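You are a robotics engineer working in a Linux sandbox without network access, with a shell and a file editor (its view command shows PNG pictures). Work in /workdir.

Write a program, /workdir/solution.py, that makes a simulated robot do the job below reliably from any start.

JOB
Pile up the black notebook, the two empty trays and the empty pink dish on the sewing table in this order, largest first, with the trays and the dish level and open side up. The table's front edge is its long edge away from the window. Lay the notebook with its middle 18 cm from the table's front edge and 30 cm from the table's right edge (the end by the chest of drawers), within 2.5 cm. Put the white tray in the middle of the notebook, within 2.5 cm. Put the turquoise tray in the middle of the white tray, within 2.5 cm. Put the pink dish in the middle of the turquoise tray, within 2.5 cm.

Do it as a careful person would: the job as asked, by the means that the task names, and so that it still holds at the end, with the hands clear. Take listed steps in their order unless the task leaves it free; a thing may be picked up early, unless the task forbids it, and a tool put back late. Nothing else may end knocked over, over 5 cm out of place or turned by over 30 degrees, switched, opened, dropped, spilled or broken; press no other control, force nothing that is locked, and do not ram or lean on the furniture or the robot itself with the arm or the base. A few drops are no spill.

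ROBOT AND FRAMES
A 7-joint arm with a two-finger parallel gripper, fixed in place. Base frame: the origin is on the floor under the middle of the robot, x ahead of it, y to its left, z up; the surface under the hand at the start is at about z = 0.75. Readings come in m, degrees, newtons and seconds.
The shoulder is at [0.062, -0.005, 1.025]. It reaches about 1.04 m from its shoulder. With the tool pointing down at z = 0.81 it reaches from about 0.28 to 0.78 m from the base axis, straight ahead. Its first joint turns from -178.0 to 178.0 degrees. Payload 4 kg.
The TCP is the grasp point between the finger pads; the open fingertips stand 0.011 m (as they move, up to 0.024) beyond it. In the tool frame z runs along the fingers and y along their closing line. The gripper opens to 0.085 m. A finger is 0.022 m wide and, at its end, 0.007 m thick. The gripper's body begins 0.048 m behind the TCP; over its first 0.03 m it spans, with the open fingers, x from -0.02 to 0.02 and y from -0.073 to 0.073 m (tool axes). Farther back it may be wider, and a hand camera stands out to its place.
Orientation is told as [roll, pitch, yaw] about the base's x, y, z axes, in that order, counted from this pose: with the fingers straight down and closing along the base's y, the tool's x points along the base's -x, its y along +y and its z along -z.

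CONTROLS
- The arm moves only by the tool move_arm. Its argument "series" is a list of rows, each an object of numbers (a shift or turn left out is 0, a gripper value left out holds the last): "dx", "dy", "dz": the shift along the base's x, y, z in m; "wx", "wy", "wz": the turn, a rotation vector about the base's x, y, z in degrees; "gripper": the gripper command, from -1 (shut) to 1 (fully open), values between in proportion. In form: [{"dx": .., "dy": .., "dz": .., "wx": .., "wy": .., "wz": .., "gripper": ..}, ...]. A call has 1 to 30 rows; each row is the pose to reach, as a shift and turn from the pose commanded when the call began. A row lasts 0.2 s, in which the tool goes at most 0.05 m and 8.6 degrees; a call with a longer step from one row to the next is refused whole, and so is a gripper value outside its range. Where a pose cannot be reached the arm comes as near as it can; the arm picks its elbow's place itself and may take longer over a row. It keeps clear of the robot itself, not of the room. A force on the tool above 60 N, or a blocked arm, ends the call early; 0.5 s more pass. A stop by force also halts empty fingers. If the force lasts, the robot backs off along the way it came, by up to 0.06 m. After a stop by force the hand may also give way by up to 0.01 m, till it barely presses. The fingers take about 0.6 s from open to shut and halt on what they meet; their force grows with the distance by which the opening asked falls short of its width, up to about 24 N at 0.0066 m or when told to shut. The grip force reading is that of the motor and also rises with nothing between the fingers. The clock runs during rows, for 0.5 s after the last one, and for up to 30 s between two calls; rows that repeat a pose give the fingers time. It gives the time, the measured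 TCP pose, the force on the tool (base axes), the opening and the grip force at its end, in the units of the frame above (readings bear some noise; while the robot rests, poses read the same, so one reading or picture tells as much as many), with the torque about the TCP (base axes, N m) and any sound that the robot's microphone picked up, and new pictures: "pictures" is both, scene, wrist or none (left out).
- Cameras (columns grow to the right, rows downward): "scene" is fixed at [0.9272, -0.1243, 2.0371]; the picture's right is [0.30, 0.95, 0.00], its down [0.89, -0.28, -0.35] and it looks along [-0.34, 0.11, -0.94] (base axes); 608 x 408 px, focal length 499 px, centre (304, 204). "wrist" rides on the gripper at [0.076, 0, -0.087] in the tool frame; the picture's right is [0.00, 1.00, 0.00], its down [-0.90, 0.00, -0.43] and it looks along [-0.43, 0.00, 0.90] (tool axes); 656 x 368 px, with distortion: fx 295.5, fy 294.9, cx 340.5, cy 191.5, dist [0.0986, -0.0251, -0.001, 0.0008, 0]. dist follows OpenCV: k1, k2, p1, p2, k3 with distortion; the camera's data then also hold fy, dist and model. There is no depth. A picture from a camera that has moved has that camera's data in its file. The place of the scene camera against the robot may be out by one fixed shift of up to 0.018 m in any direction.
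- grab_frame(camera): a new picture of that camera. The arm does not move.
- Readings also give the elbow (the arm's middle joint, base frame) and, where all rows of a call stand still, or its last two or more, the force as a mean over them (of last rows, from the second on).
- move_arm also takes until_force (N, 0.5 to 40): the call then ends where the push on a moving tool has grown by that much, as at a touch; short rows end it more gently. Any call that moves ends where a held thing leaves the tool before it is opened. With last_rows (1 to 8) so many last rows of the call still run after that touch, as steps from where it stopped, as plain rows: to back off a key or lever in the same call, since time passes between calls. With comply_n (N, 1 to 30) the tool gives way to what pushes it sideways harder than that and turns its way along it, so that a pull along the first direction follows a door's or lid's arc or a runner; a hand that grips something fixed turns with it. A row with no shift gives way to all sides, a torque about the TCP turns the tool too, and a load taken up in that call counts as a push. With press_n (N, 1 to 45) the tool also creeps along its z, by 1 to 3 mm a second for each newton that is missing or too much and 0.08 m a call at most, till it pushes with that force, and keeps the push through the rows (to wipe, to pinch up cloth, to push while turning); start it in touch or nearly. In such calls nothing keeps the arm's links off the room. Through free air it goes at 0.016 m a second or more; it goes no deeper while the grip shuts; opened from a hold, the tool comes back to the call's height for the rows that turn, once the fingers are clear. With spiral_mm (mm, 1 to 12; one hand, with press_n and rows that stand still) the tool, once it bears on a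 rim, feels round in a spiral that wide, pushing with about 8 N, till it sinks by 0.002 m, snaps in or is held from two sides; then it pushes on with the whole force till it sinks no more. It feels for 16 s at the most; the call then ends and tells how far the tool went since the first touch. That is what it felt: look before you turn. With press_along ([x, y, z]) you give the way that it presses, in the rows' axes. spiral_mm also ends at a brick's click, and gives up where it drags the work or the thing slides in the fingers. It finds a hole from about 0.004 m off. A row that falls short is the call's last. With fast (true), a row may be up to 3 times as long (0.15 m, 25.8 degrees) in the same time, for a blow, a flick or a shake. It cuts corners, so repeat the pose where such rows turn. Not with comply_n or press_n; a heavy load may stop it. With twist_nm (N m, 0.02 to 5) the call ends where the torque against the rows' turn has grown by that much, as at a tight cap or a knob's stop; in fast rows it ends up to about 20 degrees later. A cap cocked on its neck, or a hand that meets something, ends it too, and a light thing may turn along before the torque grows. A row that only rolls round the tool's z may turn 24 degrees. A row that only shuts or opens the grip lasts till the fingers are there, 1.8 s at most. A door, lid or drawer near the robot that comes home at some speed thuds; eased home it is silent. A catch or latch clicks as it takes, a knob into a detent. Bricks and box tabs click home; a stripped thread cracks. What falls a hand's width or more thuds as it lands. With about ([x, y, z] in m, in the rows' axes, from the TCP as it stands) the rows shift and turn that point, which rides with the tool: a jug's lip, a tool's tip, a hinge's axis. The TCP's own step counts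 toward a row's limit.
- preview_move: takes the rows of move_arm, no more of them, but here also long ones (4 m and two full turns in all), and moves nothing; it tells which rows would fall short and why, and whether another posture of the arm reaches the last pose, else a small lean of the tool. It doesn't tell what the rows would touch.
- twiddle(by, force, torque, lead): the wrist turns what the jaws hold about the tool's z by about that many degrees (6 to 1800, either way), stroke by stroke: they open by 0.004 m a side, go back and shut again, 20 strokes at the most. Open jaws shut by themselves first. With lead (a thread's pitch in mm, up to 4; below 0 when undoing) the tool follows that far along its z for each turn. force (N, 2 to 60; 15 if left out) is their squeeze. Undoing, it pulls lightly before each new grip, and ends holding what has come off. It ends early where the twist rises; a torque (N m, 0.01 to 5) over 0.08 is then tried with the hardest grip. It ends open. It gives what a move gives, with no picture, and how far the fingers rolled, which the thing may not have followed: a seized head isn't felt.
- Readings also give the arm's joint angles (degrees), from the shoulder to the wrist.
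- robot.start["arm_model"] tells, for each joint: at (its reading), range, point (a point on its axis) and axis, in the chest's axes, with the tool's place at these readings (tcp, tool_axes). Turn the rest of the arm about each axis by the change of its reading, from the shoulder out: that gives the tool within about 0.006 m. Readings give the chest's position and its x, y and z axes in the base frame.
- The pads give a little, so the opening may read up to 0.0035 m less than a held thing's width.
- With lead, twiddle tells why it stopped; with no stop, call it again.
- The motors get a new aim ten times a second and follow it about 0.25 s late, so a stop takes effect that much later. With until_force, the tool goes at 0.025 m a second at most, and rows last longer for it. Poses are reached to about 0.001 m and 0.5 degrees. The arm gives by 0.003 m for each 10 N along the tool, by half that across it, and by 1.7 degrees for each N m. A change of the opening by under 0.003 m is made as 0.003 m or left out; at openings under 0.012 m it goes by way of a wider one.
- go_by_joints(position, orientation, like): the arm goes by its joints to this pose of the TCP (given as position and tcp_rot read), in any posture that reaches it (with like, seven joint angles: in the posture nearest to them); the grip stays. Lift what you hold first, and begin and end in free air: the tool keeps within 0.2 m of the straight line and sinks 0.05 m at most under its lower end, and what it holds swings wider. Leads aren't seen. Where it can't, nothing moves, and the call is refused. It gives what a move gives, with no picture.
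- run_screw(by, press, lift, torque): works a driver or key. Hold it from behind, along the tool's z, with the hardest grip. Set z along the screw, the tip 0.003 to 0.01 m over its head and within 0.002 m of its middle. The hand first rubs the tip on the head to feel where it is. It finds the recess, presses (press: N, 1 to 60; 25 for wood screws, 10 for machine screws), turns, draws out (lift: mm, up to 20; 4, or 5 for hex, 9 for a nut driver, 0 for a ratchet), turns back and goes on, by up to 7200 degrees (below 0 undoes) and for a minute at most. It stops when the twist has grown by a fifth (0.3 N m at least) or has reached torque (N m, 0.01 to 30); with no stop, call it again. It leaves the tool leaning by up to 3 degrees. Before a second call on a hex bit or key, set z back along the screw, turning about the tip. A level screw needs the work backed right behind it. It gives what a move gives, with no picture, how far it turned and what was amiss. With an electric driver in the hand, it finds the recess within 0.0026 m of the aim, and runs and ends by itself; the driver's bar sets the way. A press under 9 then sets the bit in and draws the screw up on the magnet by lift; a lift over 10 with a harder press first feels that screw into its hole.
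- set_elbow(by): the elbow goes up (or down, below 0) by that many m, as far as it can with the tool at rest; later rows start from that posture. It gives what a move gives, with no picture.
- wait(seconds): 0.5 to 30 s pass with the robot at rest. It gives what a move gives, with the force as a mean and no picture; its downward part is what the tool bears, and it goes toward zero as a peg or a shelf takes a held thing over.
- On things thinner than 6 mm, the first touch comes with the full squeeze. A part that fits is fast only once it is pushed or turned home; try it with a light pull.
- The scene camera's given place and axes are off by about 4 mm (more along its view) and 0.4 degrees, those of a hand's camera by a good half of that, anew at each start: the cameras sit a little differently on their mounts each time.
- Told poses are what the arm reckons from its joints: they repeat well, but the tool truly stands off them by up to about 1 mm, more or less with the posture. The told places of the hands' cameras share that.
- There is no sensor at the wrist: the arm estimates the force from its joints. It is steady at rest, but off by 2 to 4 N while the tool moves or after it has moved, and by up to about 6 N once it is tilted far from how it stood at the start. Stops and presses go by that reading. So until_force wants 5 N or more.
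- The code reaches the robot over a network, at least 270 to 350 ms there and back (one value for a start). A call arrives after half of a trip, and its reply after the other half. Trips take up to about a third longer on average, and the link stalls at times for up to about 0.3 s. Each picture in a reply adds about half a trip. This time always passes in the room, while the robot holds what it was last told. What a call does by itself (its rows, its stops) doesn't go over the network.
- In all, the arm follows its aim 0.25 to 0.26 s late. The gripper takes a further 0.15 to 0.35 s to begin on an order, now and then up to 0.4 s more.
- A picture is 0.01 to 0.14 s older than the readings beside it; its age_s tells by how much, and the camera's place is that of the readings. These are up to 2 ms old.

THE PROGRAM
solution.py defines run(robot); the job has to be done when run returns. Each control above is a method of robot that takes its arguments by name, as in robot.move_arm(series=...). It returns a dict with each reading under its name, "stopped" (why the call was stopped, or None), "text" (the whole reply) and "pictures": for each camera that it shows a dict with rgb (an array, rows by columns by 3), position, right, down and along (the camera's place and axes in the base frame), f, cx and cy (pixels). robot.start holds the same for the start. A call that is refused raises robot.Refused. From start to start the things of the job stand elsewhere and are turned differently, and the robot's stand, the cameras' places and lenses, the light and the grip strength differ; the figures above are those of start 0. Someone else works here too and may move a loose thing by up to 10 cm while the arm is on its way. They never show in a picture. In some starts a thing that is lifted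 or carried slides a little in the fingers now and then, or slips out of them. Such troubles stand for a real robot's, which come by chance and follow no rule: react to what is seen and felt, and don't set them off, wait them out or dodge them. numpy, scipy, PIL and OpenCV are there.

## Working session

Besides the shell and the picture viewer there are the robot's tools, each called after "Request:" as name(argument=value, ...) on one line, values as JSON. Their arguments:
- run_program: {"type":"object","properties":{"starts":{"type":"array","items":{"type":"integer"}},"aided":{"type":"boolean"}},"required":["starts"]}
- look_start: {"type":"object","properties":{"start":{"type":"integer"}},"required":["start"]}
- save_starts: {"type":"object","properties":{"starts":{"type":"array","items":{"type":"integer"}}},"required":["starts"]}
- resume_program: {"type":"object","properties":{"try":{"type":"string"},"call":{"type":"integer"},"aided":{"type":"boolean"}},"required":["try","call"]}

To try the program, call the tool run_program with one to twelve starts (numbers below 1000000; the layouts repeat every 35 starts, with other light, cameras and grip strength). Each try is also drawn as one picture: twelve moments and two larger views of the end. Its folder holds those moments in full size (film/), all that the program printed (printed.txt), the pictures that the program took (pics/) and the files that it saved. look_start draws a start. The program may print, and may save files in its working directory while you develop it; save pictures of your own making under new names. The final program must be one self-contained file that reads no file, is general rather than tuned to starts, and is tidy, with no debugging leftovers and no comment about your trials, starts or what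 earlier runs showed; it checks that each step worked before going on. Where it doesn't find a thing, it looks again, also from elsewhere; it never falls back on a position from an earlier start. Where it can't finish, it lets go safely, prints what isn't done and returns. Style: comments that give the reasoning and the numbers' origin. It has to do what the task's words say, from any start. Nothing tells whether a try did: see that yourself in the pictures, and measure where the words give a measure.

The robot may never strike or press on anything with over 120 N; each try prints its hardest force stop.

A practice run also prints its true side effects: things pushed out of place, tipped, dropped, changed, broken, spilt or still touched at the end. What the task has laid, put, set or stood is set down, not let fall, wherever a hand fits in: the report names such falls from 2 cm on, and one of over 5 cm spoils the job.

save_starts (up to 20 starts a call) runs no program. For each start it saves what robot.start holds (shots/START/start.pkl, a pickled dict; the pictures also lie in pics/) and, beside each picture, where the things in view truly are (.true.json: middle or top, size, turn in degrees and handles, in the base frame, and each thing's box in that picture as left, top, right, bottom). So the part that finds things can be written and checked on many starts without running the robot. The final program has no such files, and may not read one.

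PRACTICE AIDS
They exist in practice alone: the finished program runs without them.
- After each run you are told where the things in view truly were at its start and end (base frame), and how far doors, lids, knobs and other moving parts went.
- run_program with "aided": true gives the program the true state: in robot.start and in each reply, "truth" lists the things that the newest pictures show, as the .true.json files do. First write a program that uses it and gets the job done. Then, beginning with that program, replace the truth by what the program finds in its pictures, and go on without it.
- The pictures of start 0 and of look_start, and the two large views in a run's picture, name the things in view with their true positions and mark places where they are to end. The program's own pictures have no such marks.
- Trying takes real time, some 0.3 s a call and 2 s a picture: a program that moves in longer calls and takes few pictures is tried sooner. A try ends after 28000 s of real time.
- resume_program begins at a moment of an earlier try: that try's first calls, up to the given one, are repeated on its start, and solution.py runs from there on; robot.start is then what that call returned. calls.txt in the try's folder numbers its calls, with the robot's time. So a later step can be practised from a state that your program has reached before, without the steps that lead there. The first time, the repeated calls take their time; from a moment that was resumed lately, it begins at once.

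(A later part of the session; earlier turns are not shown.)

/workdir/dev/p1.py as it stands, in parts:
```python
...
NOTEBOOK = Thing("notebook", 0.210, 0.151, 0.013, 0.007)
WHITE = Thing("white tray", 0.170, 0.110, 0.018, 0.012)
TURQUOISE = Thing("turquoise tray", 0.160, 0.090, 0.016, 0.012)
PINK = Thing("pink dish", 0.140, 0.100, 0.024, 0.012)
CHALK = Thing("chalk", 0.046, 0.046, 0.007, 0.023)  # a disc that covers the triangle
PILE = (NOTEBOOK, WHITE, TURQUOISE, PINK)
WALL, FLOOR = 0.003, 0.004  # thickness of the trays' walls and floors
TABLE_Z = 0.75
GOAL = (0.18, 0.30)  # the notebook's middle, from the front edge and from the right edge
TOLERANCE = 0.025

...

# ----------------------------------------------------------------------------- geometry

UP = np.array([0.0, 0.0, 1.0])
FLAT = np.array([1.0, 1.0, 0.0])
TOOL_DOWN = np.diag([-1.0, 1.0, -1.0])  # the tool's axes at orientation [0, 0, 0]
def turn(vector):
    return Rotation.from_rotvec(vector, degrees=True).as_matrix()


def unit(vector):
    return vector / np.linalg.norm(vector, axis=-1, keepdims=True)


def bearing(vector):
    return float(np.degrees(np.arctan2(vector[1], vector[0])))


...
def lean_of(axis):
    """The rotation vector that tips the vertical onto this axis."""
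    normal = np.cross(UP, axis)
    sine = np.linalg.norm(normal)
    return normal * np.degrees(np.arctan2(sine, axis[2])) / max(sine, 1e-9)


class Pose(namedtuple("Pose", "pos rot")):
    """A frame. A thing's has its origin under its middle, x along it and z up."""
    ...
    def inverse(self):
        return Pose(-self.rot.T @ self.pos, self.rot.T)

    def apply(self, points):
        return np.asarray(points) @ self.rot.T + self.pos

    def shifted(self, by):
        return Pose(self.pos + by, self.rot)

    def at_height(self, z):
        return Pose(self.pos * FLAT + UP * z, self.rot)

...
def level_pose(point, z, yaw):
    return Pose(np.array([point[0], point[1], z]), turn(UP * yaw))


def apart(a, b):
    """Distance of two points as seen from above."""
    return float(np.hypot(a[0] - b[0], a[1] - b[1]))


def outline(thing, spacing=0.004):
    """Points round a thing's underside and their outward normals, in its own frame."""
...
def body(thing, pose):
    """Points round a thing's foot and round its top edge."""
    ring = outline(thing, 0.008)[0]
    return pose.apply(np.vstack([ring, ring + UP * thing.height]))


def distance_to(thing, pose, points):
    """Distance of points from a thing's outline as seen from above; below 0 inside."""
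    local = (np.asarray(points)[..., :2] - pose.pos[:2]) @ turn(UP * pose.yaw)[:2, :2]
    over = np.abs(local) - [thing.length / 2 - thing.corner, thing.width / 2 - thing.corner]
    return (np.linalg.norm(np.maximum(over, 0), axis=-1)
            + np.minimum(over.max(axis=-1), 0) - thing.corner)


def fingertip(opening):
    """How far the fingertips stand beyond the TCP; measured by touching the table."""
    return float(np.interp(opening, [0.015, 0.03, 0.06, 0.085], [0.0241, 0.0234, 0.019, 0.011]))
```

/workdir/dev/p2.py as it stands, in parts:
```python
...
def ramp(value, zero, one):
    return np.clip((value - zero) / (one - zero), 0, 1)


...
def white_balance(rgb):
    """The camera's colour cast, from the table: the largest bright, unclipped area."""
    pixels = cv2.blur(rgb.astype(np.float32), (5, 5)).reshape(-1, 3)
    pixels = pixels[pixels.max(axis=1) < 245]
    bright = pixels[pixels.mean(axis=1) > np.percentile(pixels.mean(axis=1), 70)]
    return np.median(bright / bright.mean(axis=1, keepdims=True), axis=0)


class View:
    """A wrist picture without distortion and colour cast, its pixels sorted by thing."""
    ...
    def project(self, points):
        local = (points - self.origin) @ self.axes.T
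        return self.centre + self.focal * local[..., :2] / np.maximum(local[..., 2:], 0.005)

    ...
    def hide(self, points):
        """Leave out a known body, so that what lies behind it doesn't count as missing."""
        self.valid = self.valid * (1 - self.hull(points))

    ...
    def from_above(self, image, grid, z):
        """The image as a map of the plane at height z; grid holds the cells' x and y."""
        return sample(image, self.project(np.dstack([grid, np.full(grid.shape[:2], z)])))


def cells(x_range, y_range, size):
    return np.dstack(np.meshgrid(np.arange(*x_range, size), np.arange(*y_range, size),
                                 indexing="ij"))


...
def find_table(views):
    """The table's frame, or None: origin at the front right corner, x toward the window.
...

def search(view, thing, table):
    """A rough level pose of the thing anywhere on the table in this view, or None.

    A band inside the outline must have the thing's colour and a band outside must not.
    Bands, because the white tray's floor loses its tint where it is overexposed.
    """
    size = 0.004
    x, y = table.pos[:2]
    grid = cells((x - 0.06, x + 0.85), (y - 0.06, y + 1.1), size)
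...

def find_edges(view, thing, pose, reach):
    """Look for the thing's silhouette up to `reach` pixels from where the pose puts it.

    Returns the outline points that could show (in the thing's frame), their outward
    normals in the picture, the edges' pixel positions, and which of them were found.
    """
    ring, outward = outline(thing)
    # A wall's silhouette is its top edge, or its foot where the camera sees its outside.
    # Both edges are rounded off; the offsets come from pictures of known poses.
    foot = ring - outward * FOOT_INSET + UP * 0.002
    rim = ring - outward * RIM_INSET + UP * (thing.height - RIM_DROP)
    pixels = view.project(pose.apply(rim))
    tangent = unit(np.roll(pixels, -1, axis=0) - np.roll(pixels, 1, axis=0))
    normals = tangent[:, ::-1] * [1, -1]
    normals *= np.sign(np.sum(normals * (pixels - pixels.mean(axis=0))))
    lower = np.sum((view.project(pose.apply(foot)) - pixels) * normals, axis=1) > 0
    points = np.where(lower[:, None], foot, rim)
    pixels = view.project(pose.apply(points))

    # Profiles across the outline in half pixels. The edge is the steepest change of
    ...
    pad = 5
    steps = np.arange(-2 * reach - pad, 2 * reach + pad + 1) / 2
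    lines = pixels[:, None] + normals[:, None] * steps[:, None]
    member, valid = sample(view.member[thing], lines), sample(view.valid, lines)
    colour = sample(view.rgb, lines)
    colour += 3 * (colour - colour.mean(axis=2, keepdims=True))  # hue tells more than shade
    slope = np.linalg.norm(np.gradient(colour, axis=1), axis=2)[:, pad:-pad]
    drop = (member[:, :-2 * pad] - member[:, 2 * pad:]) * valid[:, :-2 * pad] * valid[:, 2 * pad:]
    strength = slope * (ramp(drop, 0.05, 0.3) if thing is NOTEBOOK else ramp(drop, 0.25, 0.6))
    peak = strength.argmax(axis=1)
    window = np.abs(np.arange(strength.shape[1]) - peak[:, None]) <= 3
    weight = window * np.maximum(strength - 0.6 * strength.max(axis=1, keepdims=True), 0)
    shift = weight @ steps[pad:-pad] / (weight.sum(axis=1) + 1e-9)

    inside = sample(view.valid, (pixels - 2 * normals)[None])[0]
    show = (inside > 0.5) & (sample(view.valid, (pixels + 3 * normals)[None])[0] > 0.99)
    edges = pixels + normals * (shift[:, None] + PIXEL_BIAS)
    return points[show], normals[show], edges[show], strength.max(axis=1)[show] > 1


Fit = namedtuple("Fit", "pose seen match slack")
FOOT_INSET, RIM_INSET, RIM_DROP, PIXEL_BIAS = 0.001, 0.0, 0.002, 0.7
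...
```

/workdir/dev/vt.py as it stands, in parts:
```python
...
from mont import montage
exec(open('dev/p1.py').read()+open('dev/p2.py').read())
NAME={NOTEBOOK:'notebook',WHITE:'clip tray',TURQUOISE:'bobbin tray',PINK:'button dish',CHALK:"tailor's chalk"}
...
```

```bash
cd /workdir; python3 - <<'E'
s=open('dev/p1.py').read()
a=s.index('TOLERANCE = 0.025'); b=s.index('# ----------------------------------------------------------------------------- geometry')
s=s[:a]+'''ALLOWED = 0.016  # off centre: the job's 2.5 cm, less a margin for errors of measurement

# The sewing machine stands fixed on the table; its box, in the table's frame.
MACHINE = np.array([[0.33, 0.50, 0.0], [0.53, 0.98, 0.34]])


class Unfinished(Exception):
    """The job can't go on."""


'''+s[b:]
open('dev/p1.py','w').write(s)
s=open('dev/p2.py').read()
a=s.index('def search('); b=s.index('def find_edges(')
s=s[:a]+'''def search(view, thing, table, z):
    """A rough level pose of the thing at height z anywhere over the table, or None.

    A band inside the outline must have the thing's colour and a band outside must not.
    Bands, because the white tray's floor loses its tint where it is overexposed.
    """
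    size = 0.004
    x, y = table.pos[:2]
    grid = cells((x - 0.06, x + 0.85), (y - 0.06, y + 1.1), size)
    top = z + thing.height
    known = view.from_above(view.valid, grid, top)
    if thing is NOTEBOOK:  # the robot's stand beside the table is black too
        rays = np.dstack([grid, np.full(grid.shape[:2], top)]) - view.origin
        ground = view.origin + rays * (view.origin[2] - TABLE_Z) / (view.origin[2] - top)
        known *= table.inverse().apply(ground)[..., :2].min(axis=2) > 0.004
    colour = ramp(view.from_above(view.member[thing], grid, top), 0.4, 0.6) * known
    span = size * round(np.hypot(thing.length, thing.width) / 2 / size + 7)
    patch = cells((-span, span + size / 2), (-span, span + size / 2), size)
    best, found = 0.45, None
    for yaw in range(0, 180, 6) if thing in PILE else [0]:
        depth = distance_to(thing, level_pose((0, 0), 0, yaw), patch)
        inner = (depth < -0.002) & (depth > -0.018) if thing in PILE else depth < -0.012
        score, enough = 0, True
        for band, sign in ((inner, 1), ((depth > 0.004) & (depth < 0.020), -1)):
            kernel = (band / band.sum()).astype(np.float32)
            cover, hits = (cv2.filter2D(image, -1, kernel, borderType=cv2.BORDER_CONSTANT)
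                           for image in (known, colour))
            # The constant makes a whole outline win over a part of one.
            score += sign * hits / (cover + 0.1)
            enough &= cover > 0.4
        score = np.where(enough, score, 0)
        at = np.unravel_index(score.argmax(), score.shape)
        if score[at] > best:
            best, found = score[at], level_pose(grid[at], z, yaw)
    return found


'''+s[b:]
s=s.replace('''    foot = ring - outward * FOOT_INSET + UP * 0.002
    rim = ring - outward * RIM_INSET + UP * (thing.height - RIM_DROP)
''','''    foot = ring - outward * 0.001 + UP * 0.002
    rim = ring + UP * (thing.height - 0.002)
''')
s=s.replace('''    strength = slope * (ramp(drop, 0.05, 0.3) if thing is NOTEBOOK else ramp(drop, 0.25, 0.6))
''','''    # The notebook's own shadow is nearly as dark as it, so a small drop must do there.
    strength = slope * (ramp(drop, 0.05, 0.3) if thing is NOTEBOOK else ramp(drop, 0.25, 0.6))
''')
s=s.replace('''    shift = weight @ steps[pad:-pad] / (weight.sum(axis=1) + 1e-9)
''','''    # The shading of a rounded edge puts the steepest change some 0.7 pixels inside.
    shift = weight @ steps[pad:-pad] / (weight.sum(axis=1) + 1e-9) + 0.7
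''')
s=s.replace("(shift[:, None] + PIXEL_BIAS)","shift[:, None]")
a=s.index('Fit = namedtuple')
s=s[:a]+'''class Fit(namedtuple("Fit", "pose seen match")):
    """A pose, the share of its outline that is in sight, and the share of that found there.

    Right poses match by 0.8 or more, or by 0.7 in deep shade; wrong ones by under 0.5.
    """

    @property
    def score(self):
        return self.match if self.seen > 0.15 else 0.0

    @property
    def good(self):
        return self.score > 0.6

    @property
    def sure(self):
        return self.score > 0.8


NO_FIT = Fit(None, 0.0, 0.0)

# How far a guess may be off: shifts along and turns about the thing's x, y and z.
STANDING = (0.01, 0.01, 0.0003, 0.1, 0.1, 5)
ANY_HEIGHT = (0.01, 0.01, 0.01, 0.1, 0.1, 5)
ANY_POSE = (0.02, 0.02, 0.01, 5, 5, 10)
IN_HAND = (0.005, 0.005, 0.005, 4, 4, 3)


def fit_outline(view, thing, guess, spread, pivot=(0, 0, 0)):
    """The pose near the guess whose silhouette fits best, by robust Gauss-Newton steps.

    The turns are taken about `pivot`, a point in the thing's frame.
    """
    spread, pivot = np.array(spread, float), np.array(pivot, float)

    def posed(x):
        rot = turn(x[3:] * spread[3:])
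        return guess @ Pose(x[:3] * spread[:3] + pivot - rot @ pivot, rot)

    def misses(x):
        return np.sum((view.project(posed(x).apply(points)) - edges) * normals, axis=1)

    x = np.zeros(6)
    widest = 0.018 * view.focal[0] / np.linalg.norm(guess.pos - view.origin)  # 18 mm in pixels
    for reach in [r for r in (40, 40, 24, 24, 14, 14) if r < widest] + [8, 8, 5, 3, 3]:
        points, normals, edges, found = find_edges(view, thing, posed(x), reach)
        if found.sum() < 10:
            return Fit(guess, len(points) / len(outline(thing)[0]), 0.0)
        for scale in (reach / 2, reach / 3, reach / 4):
            miss = misses(x)
            jacobian = np.array([misses(x + d) - miss for d in 1e-3 * np.eye(6)]).T / 1e-3
            # Neighbouring points err alike, so twenty of them count as one of 0.4 pixels.
            weight = found / (1 + (miss / scale) ** 2) ** 2 / (20 * 0.4 ** 2)
            information = jacobian.T @ (jacobian * weight[:, None]) + np.eye(6)
            x = x - np.linalg.solve(information, jacobian.T @ (weight * miss) + x)
    return Fit(posed(x), len(points) / len(outline(thing)[0]),
               float(np.mean(found & (np.abs(misses(x)) < 1.5))))


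def best_of(fits):
    """The best of these fits; they are tried only until one is sure."""
    best = NO_FIT
    for fit in fits:
        best = max(best, fit, key=lambda f: f.score)
        if best.sure:
            break
    return best

'''
open('dev/p2.py','w').write(s)
E
cat > dev/p3.py <<'E'
# ------------------------------------------------------------------------------ the arm

SHOULDER = np.array([0.062, -0.005, 1.025])
OPEN = 0.085
# The last joint's stop lies near a yaw of 0. Between 70 and 250 degrees it is never met
# anywhere over this end of the table, and that half turn is all a symmetric gripper needs.
LOWEST_YAW = 70.0
CRUISE_Z = 0.85  # here the fingertips pass 2 cm over the finished pile


def tool_pose(position, yaw, lean=(0, 0, 0)):
    return Pose(np.array(position, float), turn(lean) @ turn(UP * yaw) @ TOOL_DOWN)


def yaw_and_lean(tool):
    lean = lean_of(-tool.rot[:, 2])
    return bearing((turn(lean).T @ tool.rot @ TOOL_DOWN)[:, 0]) % 360, lean


def drawn_back(tool, by):
    return tool.shifted(-by * tool.rot[:, 2])


def in_reach(tool):
    """The wrist, 0.31 m behind the TCP, gets 0.73 m from the shoulder with a straight arm."""
    return (np.linalg.norm(drawn_back(tool, 0.31).pos - SHOULDER) < 0.705
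            and apart(tool.pos, (0, 0)) > 0.3)


def clear_of_machine(tool, table):
    """Tests balls round the gripper, the camera, the hand's neck and the wrist."""
    centres = table.inverse().apply(tool.apply(
        [(0, 0, -0.04), (0.076, 0, -0.1), (0, 0, -0.2), (0, 0, -0.31)]))
    gaps = np.linalg.norm(centres - np.clip(centres, *MACHINE), axis=1)
    return bool(np.all(gaps > [0.085, 0.055, 0.07, 0.07]))


def path(start, goal, step=0.04, twist=7.0, pivot=(0, 0, 0)):
    """Tool poses up to the goal, between which a point of the tool's frame goes straight."""
    (yaw0, lean0), (yaw1, lean1) = yaw_and_lean(start), yaw_and_lean(goal)
    first, last = start.apply(pivot), goal.apply(pivot)
    angle = abs(yaw1 - yaw0) + np.linalg.norm(lean1 - lean0)
    count = int(np.ceil(max(np.linalg.norm(last - first) / step, angle / twist, 1)))
    poses = []
    for part in np.arange(1, count + 1) / count:
        tool = tool_pose(first + (last - first) * part, yaw0 + (yaw1 - yaw0) * part,
                         lean0 + (lean1 - lean0) * part)
        poses.append(tool.shifted(-tool.rot @ pivot))
    return poses


class Hand:
    """The robot's controls in terms of absolute poses."""

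    def __init__(self, robot):
        self.robot = robot
        self.reading = robot.start

    @property
    def pose(self):
        rot = Rotation.from_euler("xyz", self.reading["tcp_rot"], degrees=True).as_matrix()
        return Pose(np.array(self.reading["position"], float), rot @ TOOL_DOWN)

    @property
    def opening(self):
        return self.reading["gripper_width"]

    @property
    def pinching(self):
        """A wall reads 2.8 mm, shut empty fingers 0."""
        return 0.001 < self.opening < 0.008

    def follow(self, poses, opening=None, **options):
        """Go through the poses; tells whether that ran to its end without a stop."""
        for first in range(0, len(poses), 24):  # keeps a call's turn under 180 degrees
            here, rows = self.pose, []
            for pose in poses[first:first + 24]:
                twist = Rotation.from_matrix(pose.rot @ here.rot.T).as_rotvec(degrees=True)
                rows.append(dict(zip(("dx", "dy", "dz", "wx", "wy", "wz"),
                                     map(float, [*(pose.pos - here.pos), *twist]))))
                if opening is not None:
                    rows[-1]["gripper"] = 2 * opening / OPEN - 1
            self.reading = self.robot.move_arm(series=rows, **options)
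            if self.reading["stopped"] or apart(self.pose.pos, pose.pos) > 0.008:
                return False
        return True

    def go(self, goal, step=0.04, **options):
        return self.follow(path(self.pose, goal, step), **options)

    def grip(self, opening):
        self.reading = self.robot.move_arm(series=[{"gripper": 2 * opening / OPEN - 1}])

    def feel_down_to(self, z):
        """Lower the TCP till it touches; 6 N is safely over the force reading's error."""
        return not self.go(self.pose.at_height(z), step=0.003, until_force=6)

    def withdraw(self):
        """Come straight up out of whatever the fingers are in."""
        for _ in range(3):  # leaving a thing that was pressed on can count as a stop
            if self.pose.pos[2] > CRUISE_Z - 0.005:
                return
            self.go(drawn_back(self.pose, (CRUISE_Z - self.pose.pos[2]) / -self.pose.rot[2, 2]),
                    step=0.015)
        raise Unfinished("the hand can't rise")

    def unwind(self, position):
        """Take up a posture with the elbow up and the last joint far from its stop."""
        here = self.pose
        above = np.array([position[0], np.clip(here.pos[1], -0.3, 0.3), position[2]])
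        if not self.go(Pose(above, here.rot)):
            raise Unfinished("the hand can't rise")
        shoulder = bearing(position)
        self.reading = self.robot.go_by_joints(position=list(position), orientation=[0, 0, 90],
                                               like=[shoulder, 10, 0, 75, 0, 95, -90 - shoulder])

    def snapshot(self):
        return self.robot.grab_frame(camera="wrist")["pictures"]["wrist"], self.pose, self.opening


E
cat > dev/p4.py <<'E'
# -------------------------------------------------------------- where the things are now


class Scene:
    """What is known of the table and the things on it."""

    def __init__(self):
        self.table = None
        self.poses = {}
        self.cast = None
        self.camera_error = np.zeros(3)  # the camera's true place less its told one, tool axes

    @property
    def goal(self):
        return self.table.apply([*GOAL, 0])

    def view(self, snapshot):
        view = View(*snapshot, self.cast, self.camera_error)
        if self.table:  # the machine has a turquoise panel
            lattice = np.meshgrid(*np.linspace(*MACHINE, 8).T)
            view.hide(self.table.apply(np.reshape(lattice, (3, -1)).T))
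        return view

    def others(self, thing):
        return [(other, pose) for other, pose in self.poses.items() if other is not thing]

    def inside_table(self, points):
        """How far the outermost of these points is from the front and the right edge."""
        return self.table.inverse().apply(points)[..., :2].min()

    def levels(self, thing, middle):
        """The heights at which the thing can stand level with its middle at this place."""
        for base in reversed(PILE[:PILE.index(thing)]):
            pose = self.poses.get(base)
            if pose and distance_to(base, pose, middle) < 0:
                nests = (thing, base) == (TURQUOISE, WHITE)
                return [pose.pos[2] + rise for rise in [base.height] + nests * [FLOOR]]
        return [TABLE_Z]

    def measure(self, view, thing, guess):
        """Fit height and tilt too; if the thing stands level, use that for a better fit."""
        free = fit_outline(view, thing, guess, ANY_POSE)
        heights = free.pose.apply(outline(thing)[0])[:, 2]
        for z in self.levels(thing, free.pose.pos):
            # Caught on a neighbour, one side would be 12 mm or more too high.
            if np.abs(heights - z).max() < 0.007:
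                level = level_pose(free.pose.pos, z, free.pose.yaw)
                return fit_outline(view, thing, level, STANDING)
        return free

    def find(self, view, thing, disturbed=False):
        """Fit a thing where it was; if it isn't there, or may have tipped, fit it afresh."""
        known = self.poses.get(thing)
        guess = known or search(view, thing, self.table, TABLE_Z)
        kept = fit_outline(view, thing, guess, STANDING) if guess else NO_FIT
        if not disturbed and (kept.sure or known and kept.seen < 0.25):
            return kept

        def guesses():
            yield guess
            for rise in (0.0, 0.017, 0.033):  # on the table, and the upper layers of the pile
                yield search(view, thing, self.table, TABLE_Z + rise)

        fresh = best_of(self.measure(view, thing, pose) for pose in guesses() if pose)
        return fresh if disturbed or fresh.score > kept.score + 0.15 else kept

    def update(self, view, disturbed=None, held=None):
        """Bring the poses up to date, from the top down; returns the things that were seen."""
        seen = []
        for thing, pose in sorted(self.others(held), key=lambda item: -item[1].pos[2]):
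            if thing is CHALK:
                continue
            fit = self.find(view, thing, thing is disturbed)
            if fit.good:
                self.poses[thing] = fit.pose
                seen.append(thing)
            if fit.good or fit.seen < 0.25 and thing is not disturbed:
                view.hide(body(thing, self.poses[thing]))
        return seen

    def placed(self, thing):
        """Whether this layer is as the job wants it."""
        pose = self.poses.get(thing)
        if pose is None or pose.tilt > 2:
            return False
        if thing is NOTEBOOK:
            return apart(pose.pos, self.goal) < ALLOWED
        base = self.poses.get(PILE[PILE.index(thing) - 1])
        return bool(base) and apart(pose.pos, base.pos) < ALLOWED and (
            min(abs(pose.pos[2] - z) for z in self.levels(thing, pose.pos)) < 0.004)

    def lowest_wrong(self):
        return next((thing for thing in PILE if not self.placed(thing)), None)


# ----------------------------------------------------------------------------- planning

# The tool in the thing's frame, the thing in the tool's once it is held, and the opening.
Grasp = namedtuple("Grasp", "tool held opening")


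def gap(thing, poses, other, other_pose):
    """The least distance, seen from above, of a thing at any of these poses from another."""
    points = body(other, other_pose)
    return min(distance_to(thing, pose, points).min() for pose in poses)


def finger_room(scene, thing, tool, opening):
    """The least sideways distance of the lowered fingers from the other things."""
    # A finger is 22 mm wide, and about 13 mm thick at the height of a neighbour's rim.
    tips = tool.apply([(x, side * (opening / 2 + y), fingertip(opening)) for side in (1, -1)
                       for x in (-0.011, 0, 0.011) for y in np.linspace(0, 0.013, 6)])
    room = np.inf
    for other, pose in scene.others(thing):
        lower = pose.inverse().apply(tips)[:, 2] < other.height + 0.001
        distance = distance_to(other, pose, tips[lower])
        if other in PILE[1:]:  # a tray is hollow
            distance = np.abs(distance + WALL / 2) - WALL / 2
        room = min(room, distance.min(initial=np.inf))
    return room


def pinch(thing, pose, outward, offset):
    """The tool that pinches the wall on this side, leaning no more than its reach needs.

    Returns the tool's pose, the held thing's pose in the tool, and the lean; or None.
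    """
    along = np.cross(UP, outward)
    wall = outward * (np.array([thing.length, thing.width, 0]) - WALL) / 2 + along * offset
    sense = 1 if 0 <= bearing(pose.rot @ along) % 360 - LOWEST_YAW < 180 else -1
    upright = tool_pose((0, 0, 0), bearing(sense * along)).rot
    away = pose.rot.T @ unit(pose.apply(wall) * FLAT)
    # The wrist leans toward the robot. At a wall that faces the robot it leans across the
    # wall, and the pinch tips the far side up; at any other wall it leans along it.
    across = outward @ away < -0.6
    way = -outward if across else along * np.copysign(1, along @ away)
    for lean in range(0, 40, 2):
        rot = turn(np.cross(way, UP) * lean) @ upright
        # The fingertips' lowest corner stays 1.5 mm over the floor.
        tip = wall + UP * (FLOOR + 0.0015 + 0.011 * np.sin(np.radians(lean)))
        tool = drawn_back(Pose(tip, rot), fingertip(0))
        if in_reach(pose @ tool):
            aligned = drawn_back(Pose(tip, upright if across else rot), fingertip(0))
            return tool, aligned.inverse(), lean
    return None


def choose_grasp(scene, thing, failed):
    """The best pinch. The costs count in degrees of lean; `failed` holds earlier misses."""
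    pose, options = scene.poses[thing], []
    for outward in np.array([(0, 1, 0), (0, -1, 0), (1, 0, 0), (-1, 0, 0)], float):
        for offset in (0, 0.02, -0.02):
            found = pinch(thing, pose, outward, offset)
            if found is None:
                continue
            local, held, lean = found
            tool = pose @ local
            if not clear_of_machine(tool, scene.table):
                continue
            cost = lean + 200 * abs(offset) + 20 * sum(apart(tool.pos, p) < 0.03 for p in failed)
            # A short wall gives the weight a longer lever, and at the turquoise tray's
            # ends the white tray has no room for a finger.
            cost += abs(outward[0]) * (60 if thing is TURQUOISE else 10)
            # A touch on a wall that overhangs the table could tip the thing off.
            cost += 40 * (scene.inside_table(tool.pos) < 0.01)
            # The high side of a tipped thing is the free one. And the near wall is no stretch.
            cost -= 60 * (pose.rot @ outward)[2]
            cost += 2 * (pose.rot @ outward @ tool.pos > 0)
            for opening, risk in ((0.02, 0), (0.012, 12)):
                cramp = np.clip(0.005 - finger_room(scene, thing, tool, opening), 0, 0.015)
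                options.append((cost + risk + 5000 * cramp, Grasp(local, held, opening)))
    if not options:
        raise Unfinished(f"the {thing.name} is out of reach")
    return min(options, key=lambda option: option[0])[1]


def tool_for(pose, held, yaw):
    """The tool that holds a thing at this pose or half a turn from it, near the hand's yaw."""
    def cost(tool):
        tool_yaw = yaw_and_lean(tool)[0]
        return abs(tool_yaw - yaw) + 360 * (abs(tool_yaw - (LOWEST_YAW + 90)) > 100)

    return min((pose @ level_pose((0, 0), 0, half) @ held.inverse() for half in (0, 180)), key=cost)


def free_spot(scene, thing, held, yaw):
    """A near pose on the table that is clear of everything, and of the notebook's way."""
    notebook = scene.poses[NOTEBOOK]
    obstacles = scene.others(thing) + [
        (NOTEBOOK, notebook.shifted(part * (scene.goal - notebook.pos))) for part in (0.5, 1)]
    options = []
    for point in cells((0.10, 0.56), (0.09, 0.36), 0.03).reshape(-1, 2):
        for angle in (0, 90):
            pose = scene.table @ level_pose(point, 0, angle)
            tool = tool_for(pose, held, yaw)
            if in_reach(tool) and clear_of_machine(tool, scene.table):
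                room = min(scene.inside_table(body(thing, pose)) + 0.02,
                           *(gap(thing, [pose], *obstacle) for obstacle in obstacles))
                options.append((min(room, 0.035) - 0.02 * apart(pose.pos, scene.poses[thing].pos),
                                pose))
    merit, pose = max(options, key=lambda option: option[0], default=(-1, None))
    if merit < 0:
        raise Unfinished(f"there is no room to set the {thing.name} aside")
    return pose


def notebook_route(scene):
    """Waypoints for the notebook's middle, and the poses that it passes on them.

    It goes straight, or along a lane that runs with the front edge; 3 cm of room are enough.
    """
    notebook = scene.poses[NOTEBOOK]
    start = scene.table.inverse().apply(notebook.pos)
    routes = [[GOAL]] + [[(x, start[1]), (x, GOAL[1]), GOAL] for x in np.arange(0.12, 0.2, 0.02)]
    options = []
    for route in routes:
        points = [notebook.pos] + [scene.table.apply([x, y, 0]) for x, y in route]
        swept = [Pose(point, notebook.rot) for a, b in zip(points, points[1:])
                 for point in np.linspace(a, b, 2 + int(apart(a, b) / 0.02))]
        room = sum(min(gap(NOTEBOOK, swept, *other), 0.03) for other in scene.others(NOTEBOOK))
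        options.append((room - 0.01 * sum(map(apart, points, points[1:])), points[1:], swept))
    return max(options, key=lambda option: option[0])[1:]


# ------------------------------------------------------------------------------ the work


class Job:
    def __init__(self, robot):
        self.hand = Hand(robot)
        self.scene = Scene()
        self.failed_pinches = []
        self.failed_nestings = 0

    def look(self):
        return self.scene.view(self.hand.snapshot())

    def travel(self, goal, opening):
        """Take the empty hand to a pose, over the things and round the sewing machine."""
        self.hand.withdraw()
        here, table = self.hand.pose, self.scene.table
        above = drawn_back(goal, max(CRUISE_Z - goal.pos[2], 0))
        poses = path(here, above)
        if table and not all(clear_of_machine(pose, table) for pose in poses):
            hub = tool_pose(self.scene.goal, 90).at_height(max(here.pos[2], above.pos[2]))
            poses = path(here, hub) + path(hub, above)
        if not self.hand.follow(poses + path(above, goal, 0.02), opening):
            raise Unfinished("the arm was stopped on its way")

    def survey(self, things):
        """Look over the table from above the machine's height, in up to three sweeps."""
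        scene = self.scene
        for thing in things:
            scene.poses.pop(thing, None)
        # A picture covers 1 m across the table and 0.4 m along it.
        for x, y, z in ((0.42, -0.08, 1.17), (0.48, 0.02, 1.13), (0.36, -0.16, 1.22)):
            snapshots = []
            for along in (0.28, 0, -0.28):
                tool = tool_pose((x, y + along, z), 90)
                self.travel(tool, OPEN)
                snapshots.append(self.hand.snapshot())
            if scene.table is None:
                scene.cast = white_balance(np.vstack([shot[0]["rgb"] for shot in snapshots]))
                scene.table = find_table([scene.view(shot) for shot in snapshots])
                if scene.table is None:
                    continue
            views = [scene.view(shot) for shot in snapshots]
            for thing in [thing for thing in things if thing not in scene.poses]:
                self.spot(views, thing)
            if all(thing in scene.poses for thing in things):
                return
        if scene.table is None:
            raise Unfinished("the table's corner can't be found")
        for thing in things:
            if thing in PILE and thing not in scene.poses:
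                raise Unfinished(f"the {thing.name} can't be found")

    def spot(self, views, thing):
        """Take a thing's pose from the view that shows most of it, if any does."""
        scene = self.scene
        if thing is CHALK:
            pose = next(filter(None, (search(v, CHALK, scene.table, TABLE_Z) for v in views)), None)
        else:
            for view in views:
                for other, pose in scene.others(thing):
                    if other in PILE[PILE.index(thing) + 1:]:
                        view.hide(body(other, pose))
            fits = [fit for fit in (scene.find(view, thing) for view in views) if fit.good]
            pose = max(fits, key=lambda fit: fit.seen * fit.match, default=NO_FIT).pose
        if pose:
            scene.poses[thing] = pose

    def look_at(self, point, yaw=90):
        """A view from 0.18 m over a point, where a whole thing shows above the fingers."""
        inward = np.cross(unit(point * FLAT), UP)
        tools = (drawn_back(tool_pose(point, yaw, inward * lean), 0.18) for lean in range(0, 50, 2))
        tool = next((tool for tool in tools if in_reach(tool)), None)
        if tool is None:
            raise Unfinished("a thing is out of reach")
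        for _ in range(10):
            if clear_of_machine(tool, self.scene.table):
                break
            tool = tool.shifted(0.1 * (self.scene.goal - tool.pos) * FLAT)
        self.travel(tool, OPEN)
        return self.look()

    def locate(self, thing):
        """Measure a thing from close by, following it up if it isn't where it was."""
        for _ in range(4):
            expected = self.scene.poses[thing].pos
            if thing not in self.scene.update(self.look_at(expected), disturbed=thing):
                self.survey([thing])
            elif apart(self.scene.poses[thing].pos, expected) < 0.03:
                return
        raise Unfinished(f"the {thing.name} can't be made out")

    def calibrate(self):
        """Find how the camera sits on its mount, from a tray seen with the hand turned two ways.

        In each view the tray seems off its true place by the camera's error, turned with the
        hand. Its true height is the table's; its true x and y are two more unknowns.
        """
        scene = self.scene
        for thing in (TURQUOISE, PINK, WHITE):
            pose, rows, values = scene.poses[thing], [], []
            for yaw in (180, 90):
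                view = self.look_at(pose.pos, yaw)
                fit = fit_outline(view, thing, pose.at_height(TABLE_Z), ANY_HEIGHT)
                if fit.sure:
                    rows.append(np.hstack([view.tool.rot, -np.eye(3)[:, :2]]))
                    values.append(UP * TABLE_Z - fit.pose.pos)
            if len(rows) == 2:
                error = np.linalg.lstsq(np.vstack(rows), np.hstack(values), rcond=None)[0][:3]
                if np.linalg.norm(error) < 0.016:  # more than that, and the tray was moved
                    scene.camera_error = error
                    return

    def blocker(self, thing):
        """The topmost tray that lies on the thing, or where the thing has to go."""
        scene, pose = self.scene, self.scene.poses[thing]
        needed = notebook_route(scene)[1] if thing is NOTEBOOK else [self.place_for(thing)]
        blockers = [other for other in PILE[PILE.index(thing) + 1:]
                    if gap(thing, needed, other, scene.poses[other]) < 0.002
                    or gap(thing, [pose], other, scene.poses[other]) < -0.002
                    and scene.poses[other].pos[2] > pose.pos[2]]
        return max(blockers, key=lambda other: scene.poses[other].pos[2], default=None)

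    def slide_notebook(self):
        """Press two fingertips on the notebook and take it along to its place."""
        scene, hand = self.scene, self.hand
        self.locate(NOTEBOOK)
        if scene.placed(NOTEBOOK) or self.blocker(NOTEBOOK):
            return
        # The fingers are 5 cm to each side of the TCP: both must bear over the table.
        middle = scene.table.inverse().apply(scene.poses[NOTEBOOK].pos)
        spot = scene.table.apply([np.clip(middle[0], 0.065, max(0.24, 0.74 - middle[1])),
                                  middle[1], 0])
        touch_z = TABLE_Z + NOTEBOOK.height + fingertip(OPEN)
        self.travel(tool_pose(spot, 90).at_height(touch_z + 0.015), OPEN)
        if not hand.feel_down_to(touch_z - 0.007) or abs(hand.pose.pos[2] - touch_z) > 0.005:
            return
        if NOTEBOOK not in scene.update(self.look()) or self.blocker(NOTEBOOK):
            return
        if apart(scene.poses[NOTEBOOK].pos, scene.table.apply(middle)) > 0.02:
            return

        # With 10 N the rubber pads hold the cover well, and the table lets it slide.
        hand.follow([hand.pose] * 2, press_n=10)
        # The last waypoint comes twice, to make up for what the notebook lags behind.
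        for point in [*notebook_route(scene)[0], scene.goal]:
            shift = (point - scene.poses[NOTEBOOK].pos) * FLAT
            before = hand.pose.pos
            through = hand.go(hand.pose.shifted(shift), step=0.025, press_n=10)
            expected = scene.poses[NOTEBOOK].shifted((hand.pose.pos - before) * FLAT)
            scene.poses[NOTEBOOK] = expected
            if NOTEBOOK not in scene.update(self.look()) or not through:
                break
        self.locate(NOTEBOOK)

    def place_for(self, thing):
        """The thing's pose on the layer below it."""
        base = PILE[PILE.index(thing) - 1]
        # The dish is wider than the turquoise tray, and is safest across it. The turquoise
        # tray can stand across the white one in the same way, if it won't go in.
        if thing is PINK or thing is TURQUOISE and self.failed_nestings >= 2:
            rise, angle = base.height, 90
        else:
            rise, angle = FLOOR if thing is TURQUOISE else base.height, 0
        return self.scene.poses[base] @ level_pose((0, 0), rise, angle)

    def pick(self, thing):
        """Pinch the thing by a wall; returns its pose in the tool, or None after a miss."""
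        scene, hand = self.scene, self.hand
        planned = scene.poses[thing]
        grasp = choose_grasp(scene, thing, self.failed_pinches)
        self.travel(drawn_back(planned @ grasp.tool, 0.035), grasp.opening)
        # A last look, 2 cm over the rim: it may have been moved in the meantime.
        if thing not in scene.update(self.look()):
            return None
        tool = scene.poses[thing] @ grasp.tool
        if apart(tool.pos, (planned @ grasp.tool).pos) > 0.008:
            return None
        above = drawn_back(tool, 0.03)
        hand.follow([above] * 2 + path(above, tool, 0.005), until_force=8)
        short = (tool.pos - hand.pose.pos) @ tool.rot[:, 2]
        if short < 0.007:  # or else a finger has landed on a rim
            hand.grip(0)
            if hand.pinching:
                return grasp.held.shifted(UP * short)
            hand.grip(grasp.opening)
        self.failed_pinches.append(tool.pos)
        return None

    def check_hold(self, thing, held):
        """The thing's pose in the tool as the camera sees it now, or None if it is lost."""
        if not self.hand.pinching:
            return None
        view = self.look()
        pads = held.inverse().apply([0, 0, fingertip(0) - 0.005])
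        fit = best_of(fit_outline(view, thing, view.tool @ held.shifted([along, 0, 0]), IN_HAND, pads)
                      for along in (0, 0.012, -0.012, 0.024, -0.024))
        pose = fit.pose if fit.good else view.tool @ held
        self.scene.poses[thing] = pose
        view.hide(body(thing, pose))
        self.scene.update(view, held=thing)
        return view.tool.inverse() @ pose

    def carry(self, thing, held, destination, clearance, back=0.0):
        """Take the held thing level over its destination, `back` short of it along the tool's x.

        It passes only just over the other things, since it may slip out. Every 0.15 m its
        seat in the fingers and the destination are measured anew. Returns that seat, or None.
        """
        scene, hand = self.scene, self.hand
        for _ in range(10):
            z = max(body(*other)[:, 2].max() for other in scene.others(thing)) + clearance
            tool = tool_for(destination(held).at_height(z), held, yaw_and_lean(hand.pose)[0])
            tool = tool.shifted(-back * unit(tool.rot[:, 0] * FLAT))
            lift = z - body(thing, hand.pose @ held)[:, 2].min()
            if lift > 0.006:
                poses = path(hand.pose, hand.pose.shifted(UP * lift), 0.01)
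            else:
                poses = path(hand.pose, tool, 0.025, 5.0, held.pos)[:6]
            if not hand.follow(poses) and hand.pinching:
                raise Unfinished(f"the arm was stopped with the {thing.name}")
            scene.poses[thing] = hand.pose @ held
            held = self.check_hold(thing, held)
            if held is None or apart((hand.pose @ held).pos, tool.apply(held.pos)) < 0.002:
                break
        return held
E
```

```text
(no output)
```

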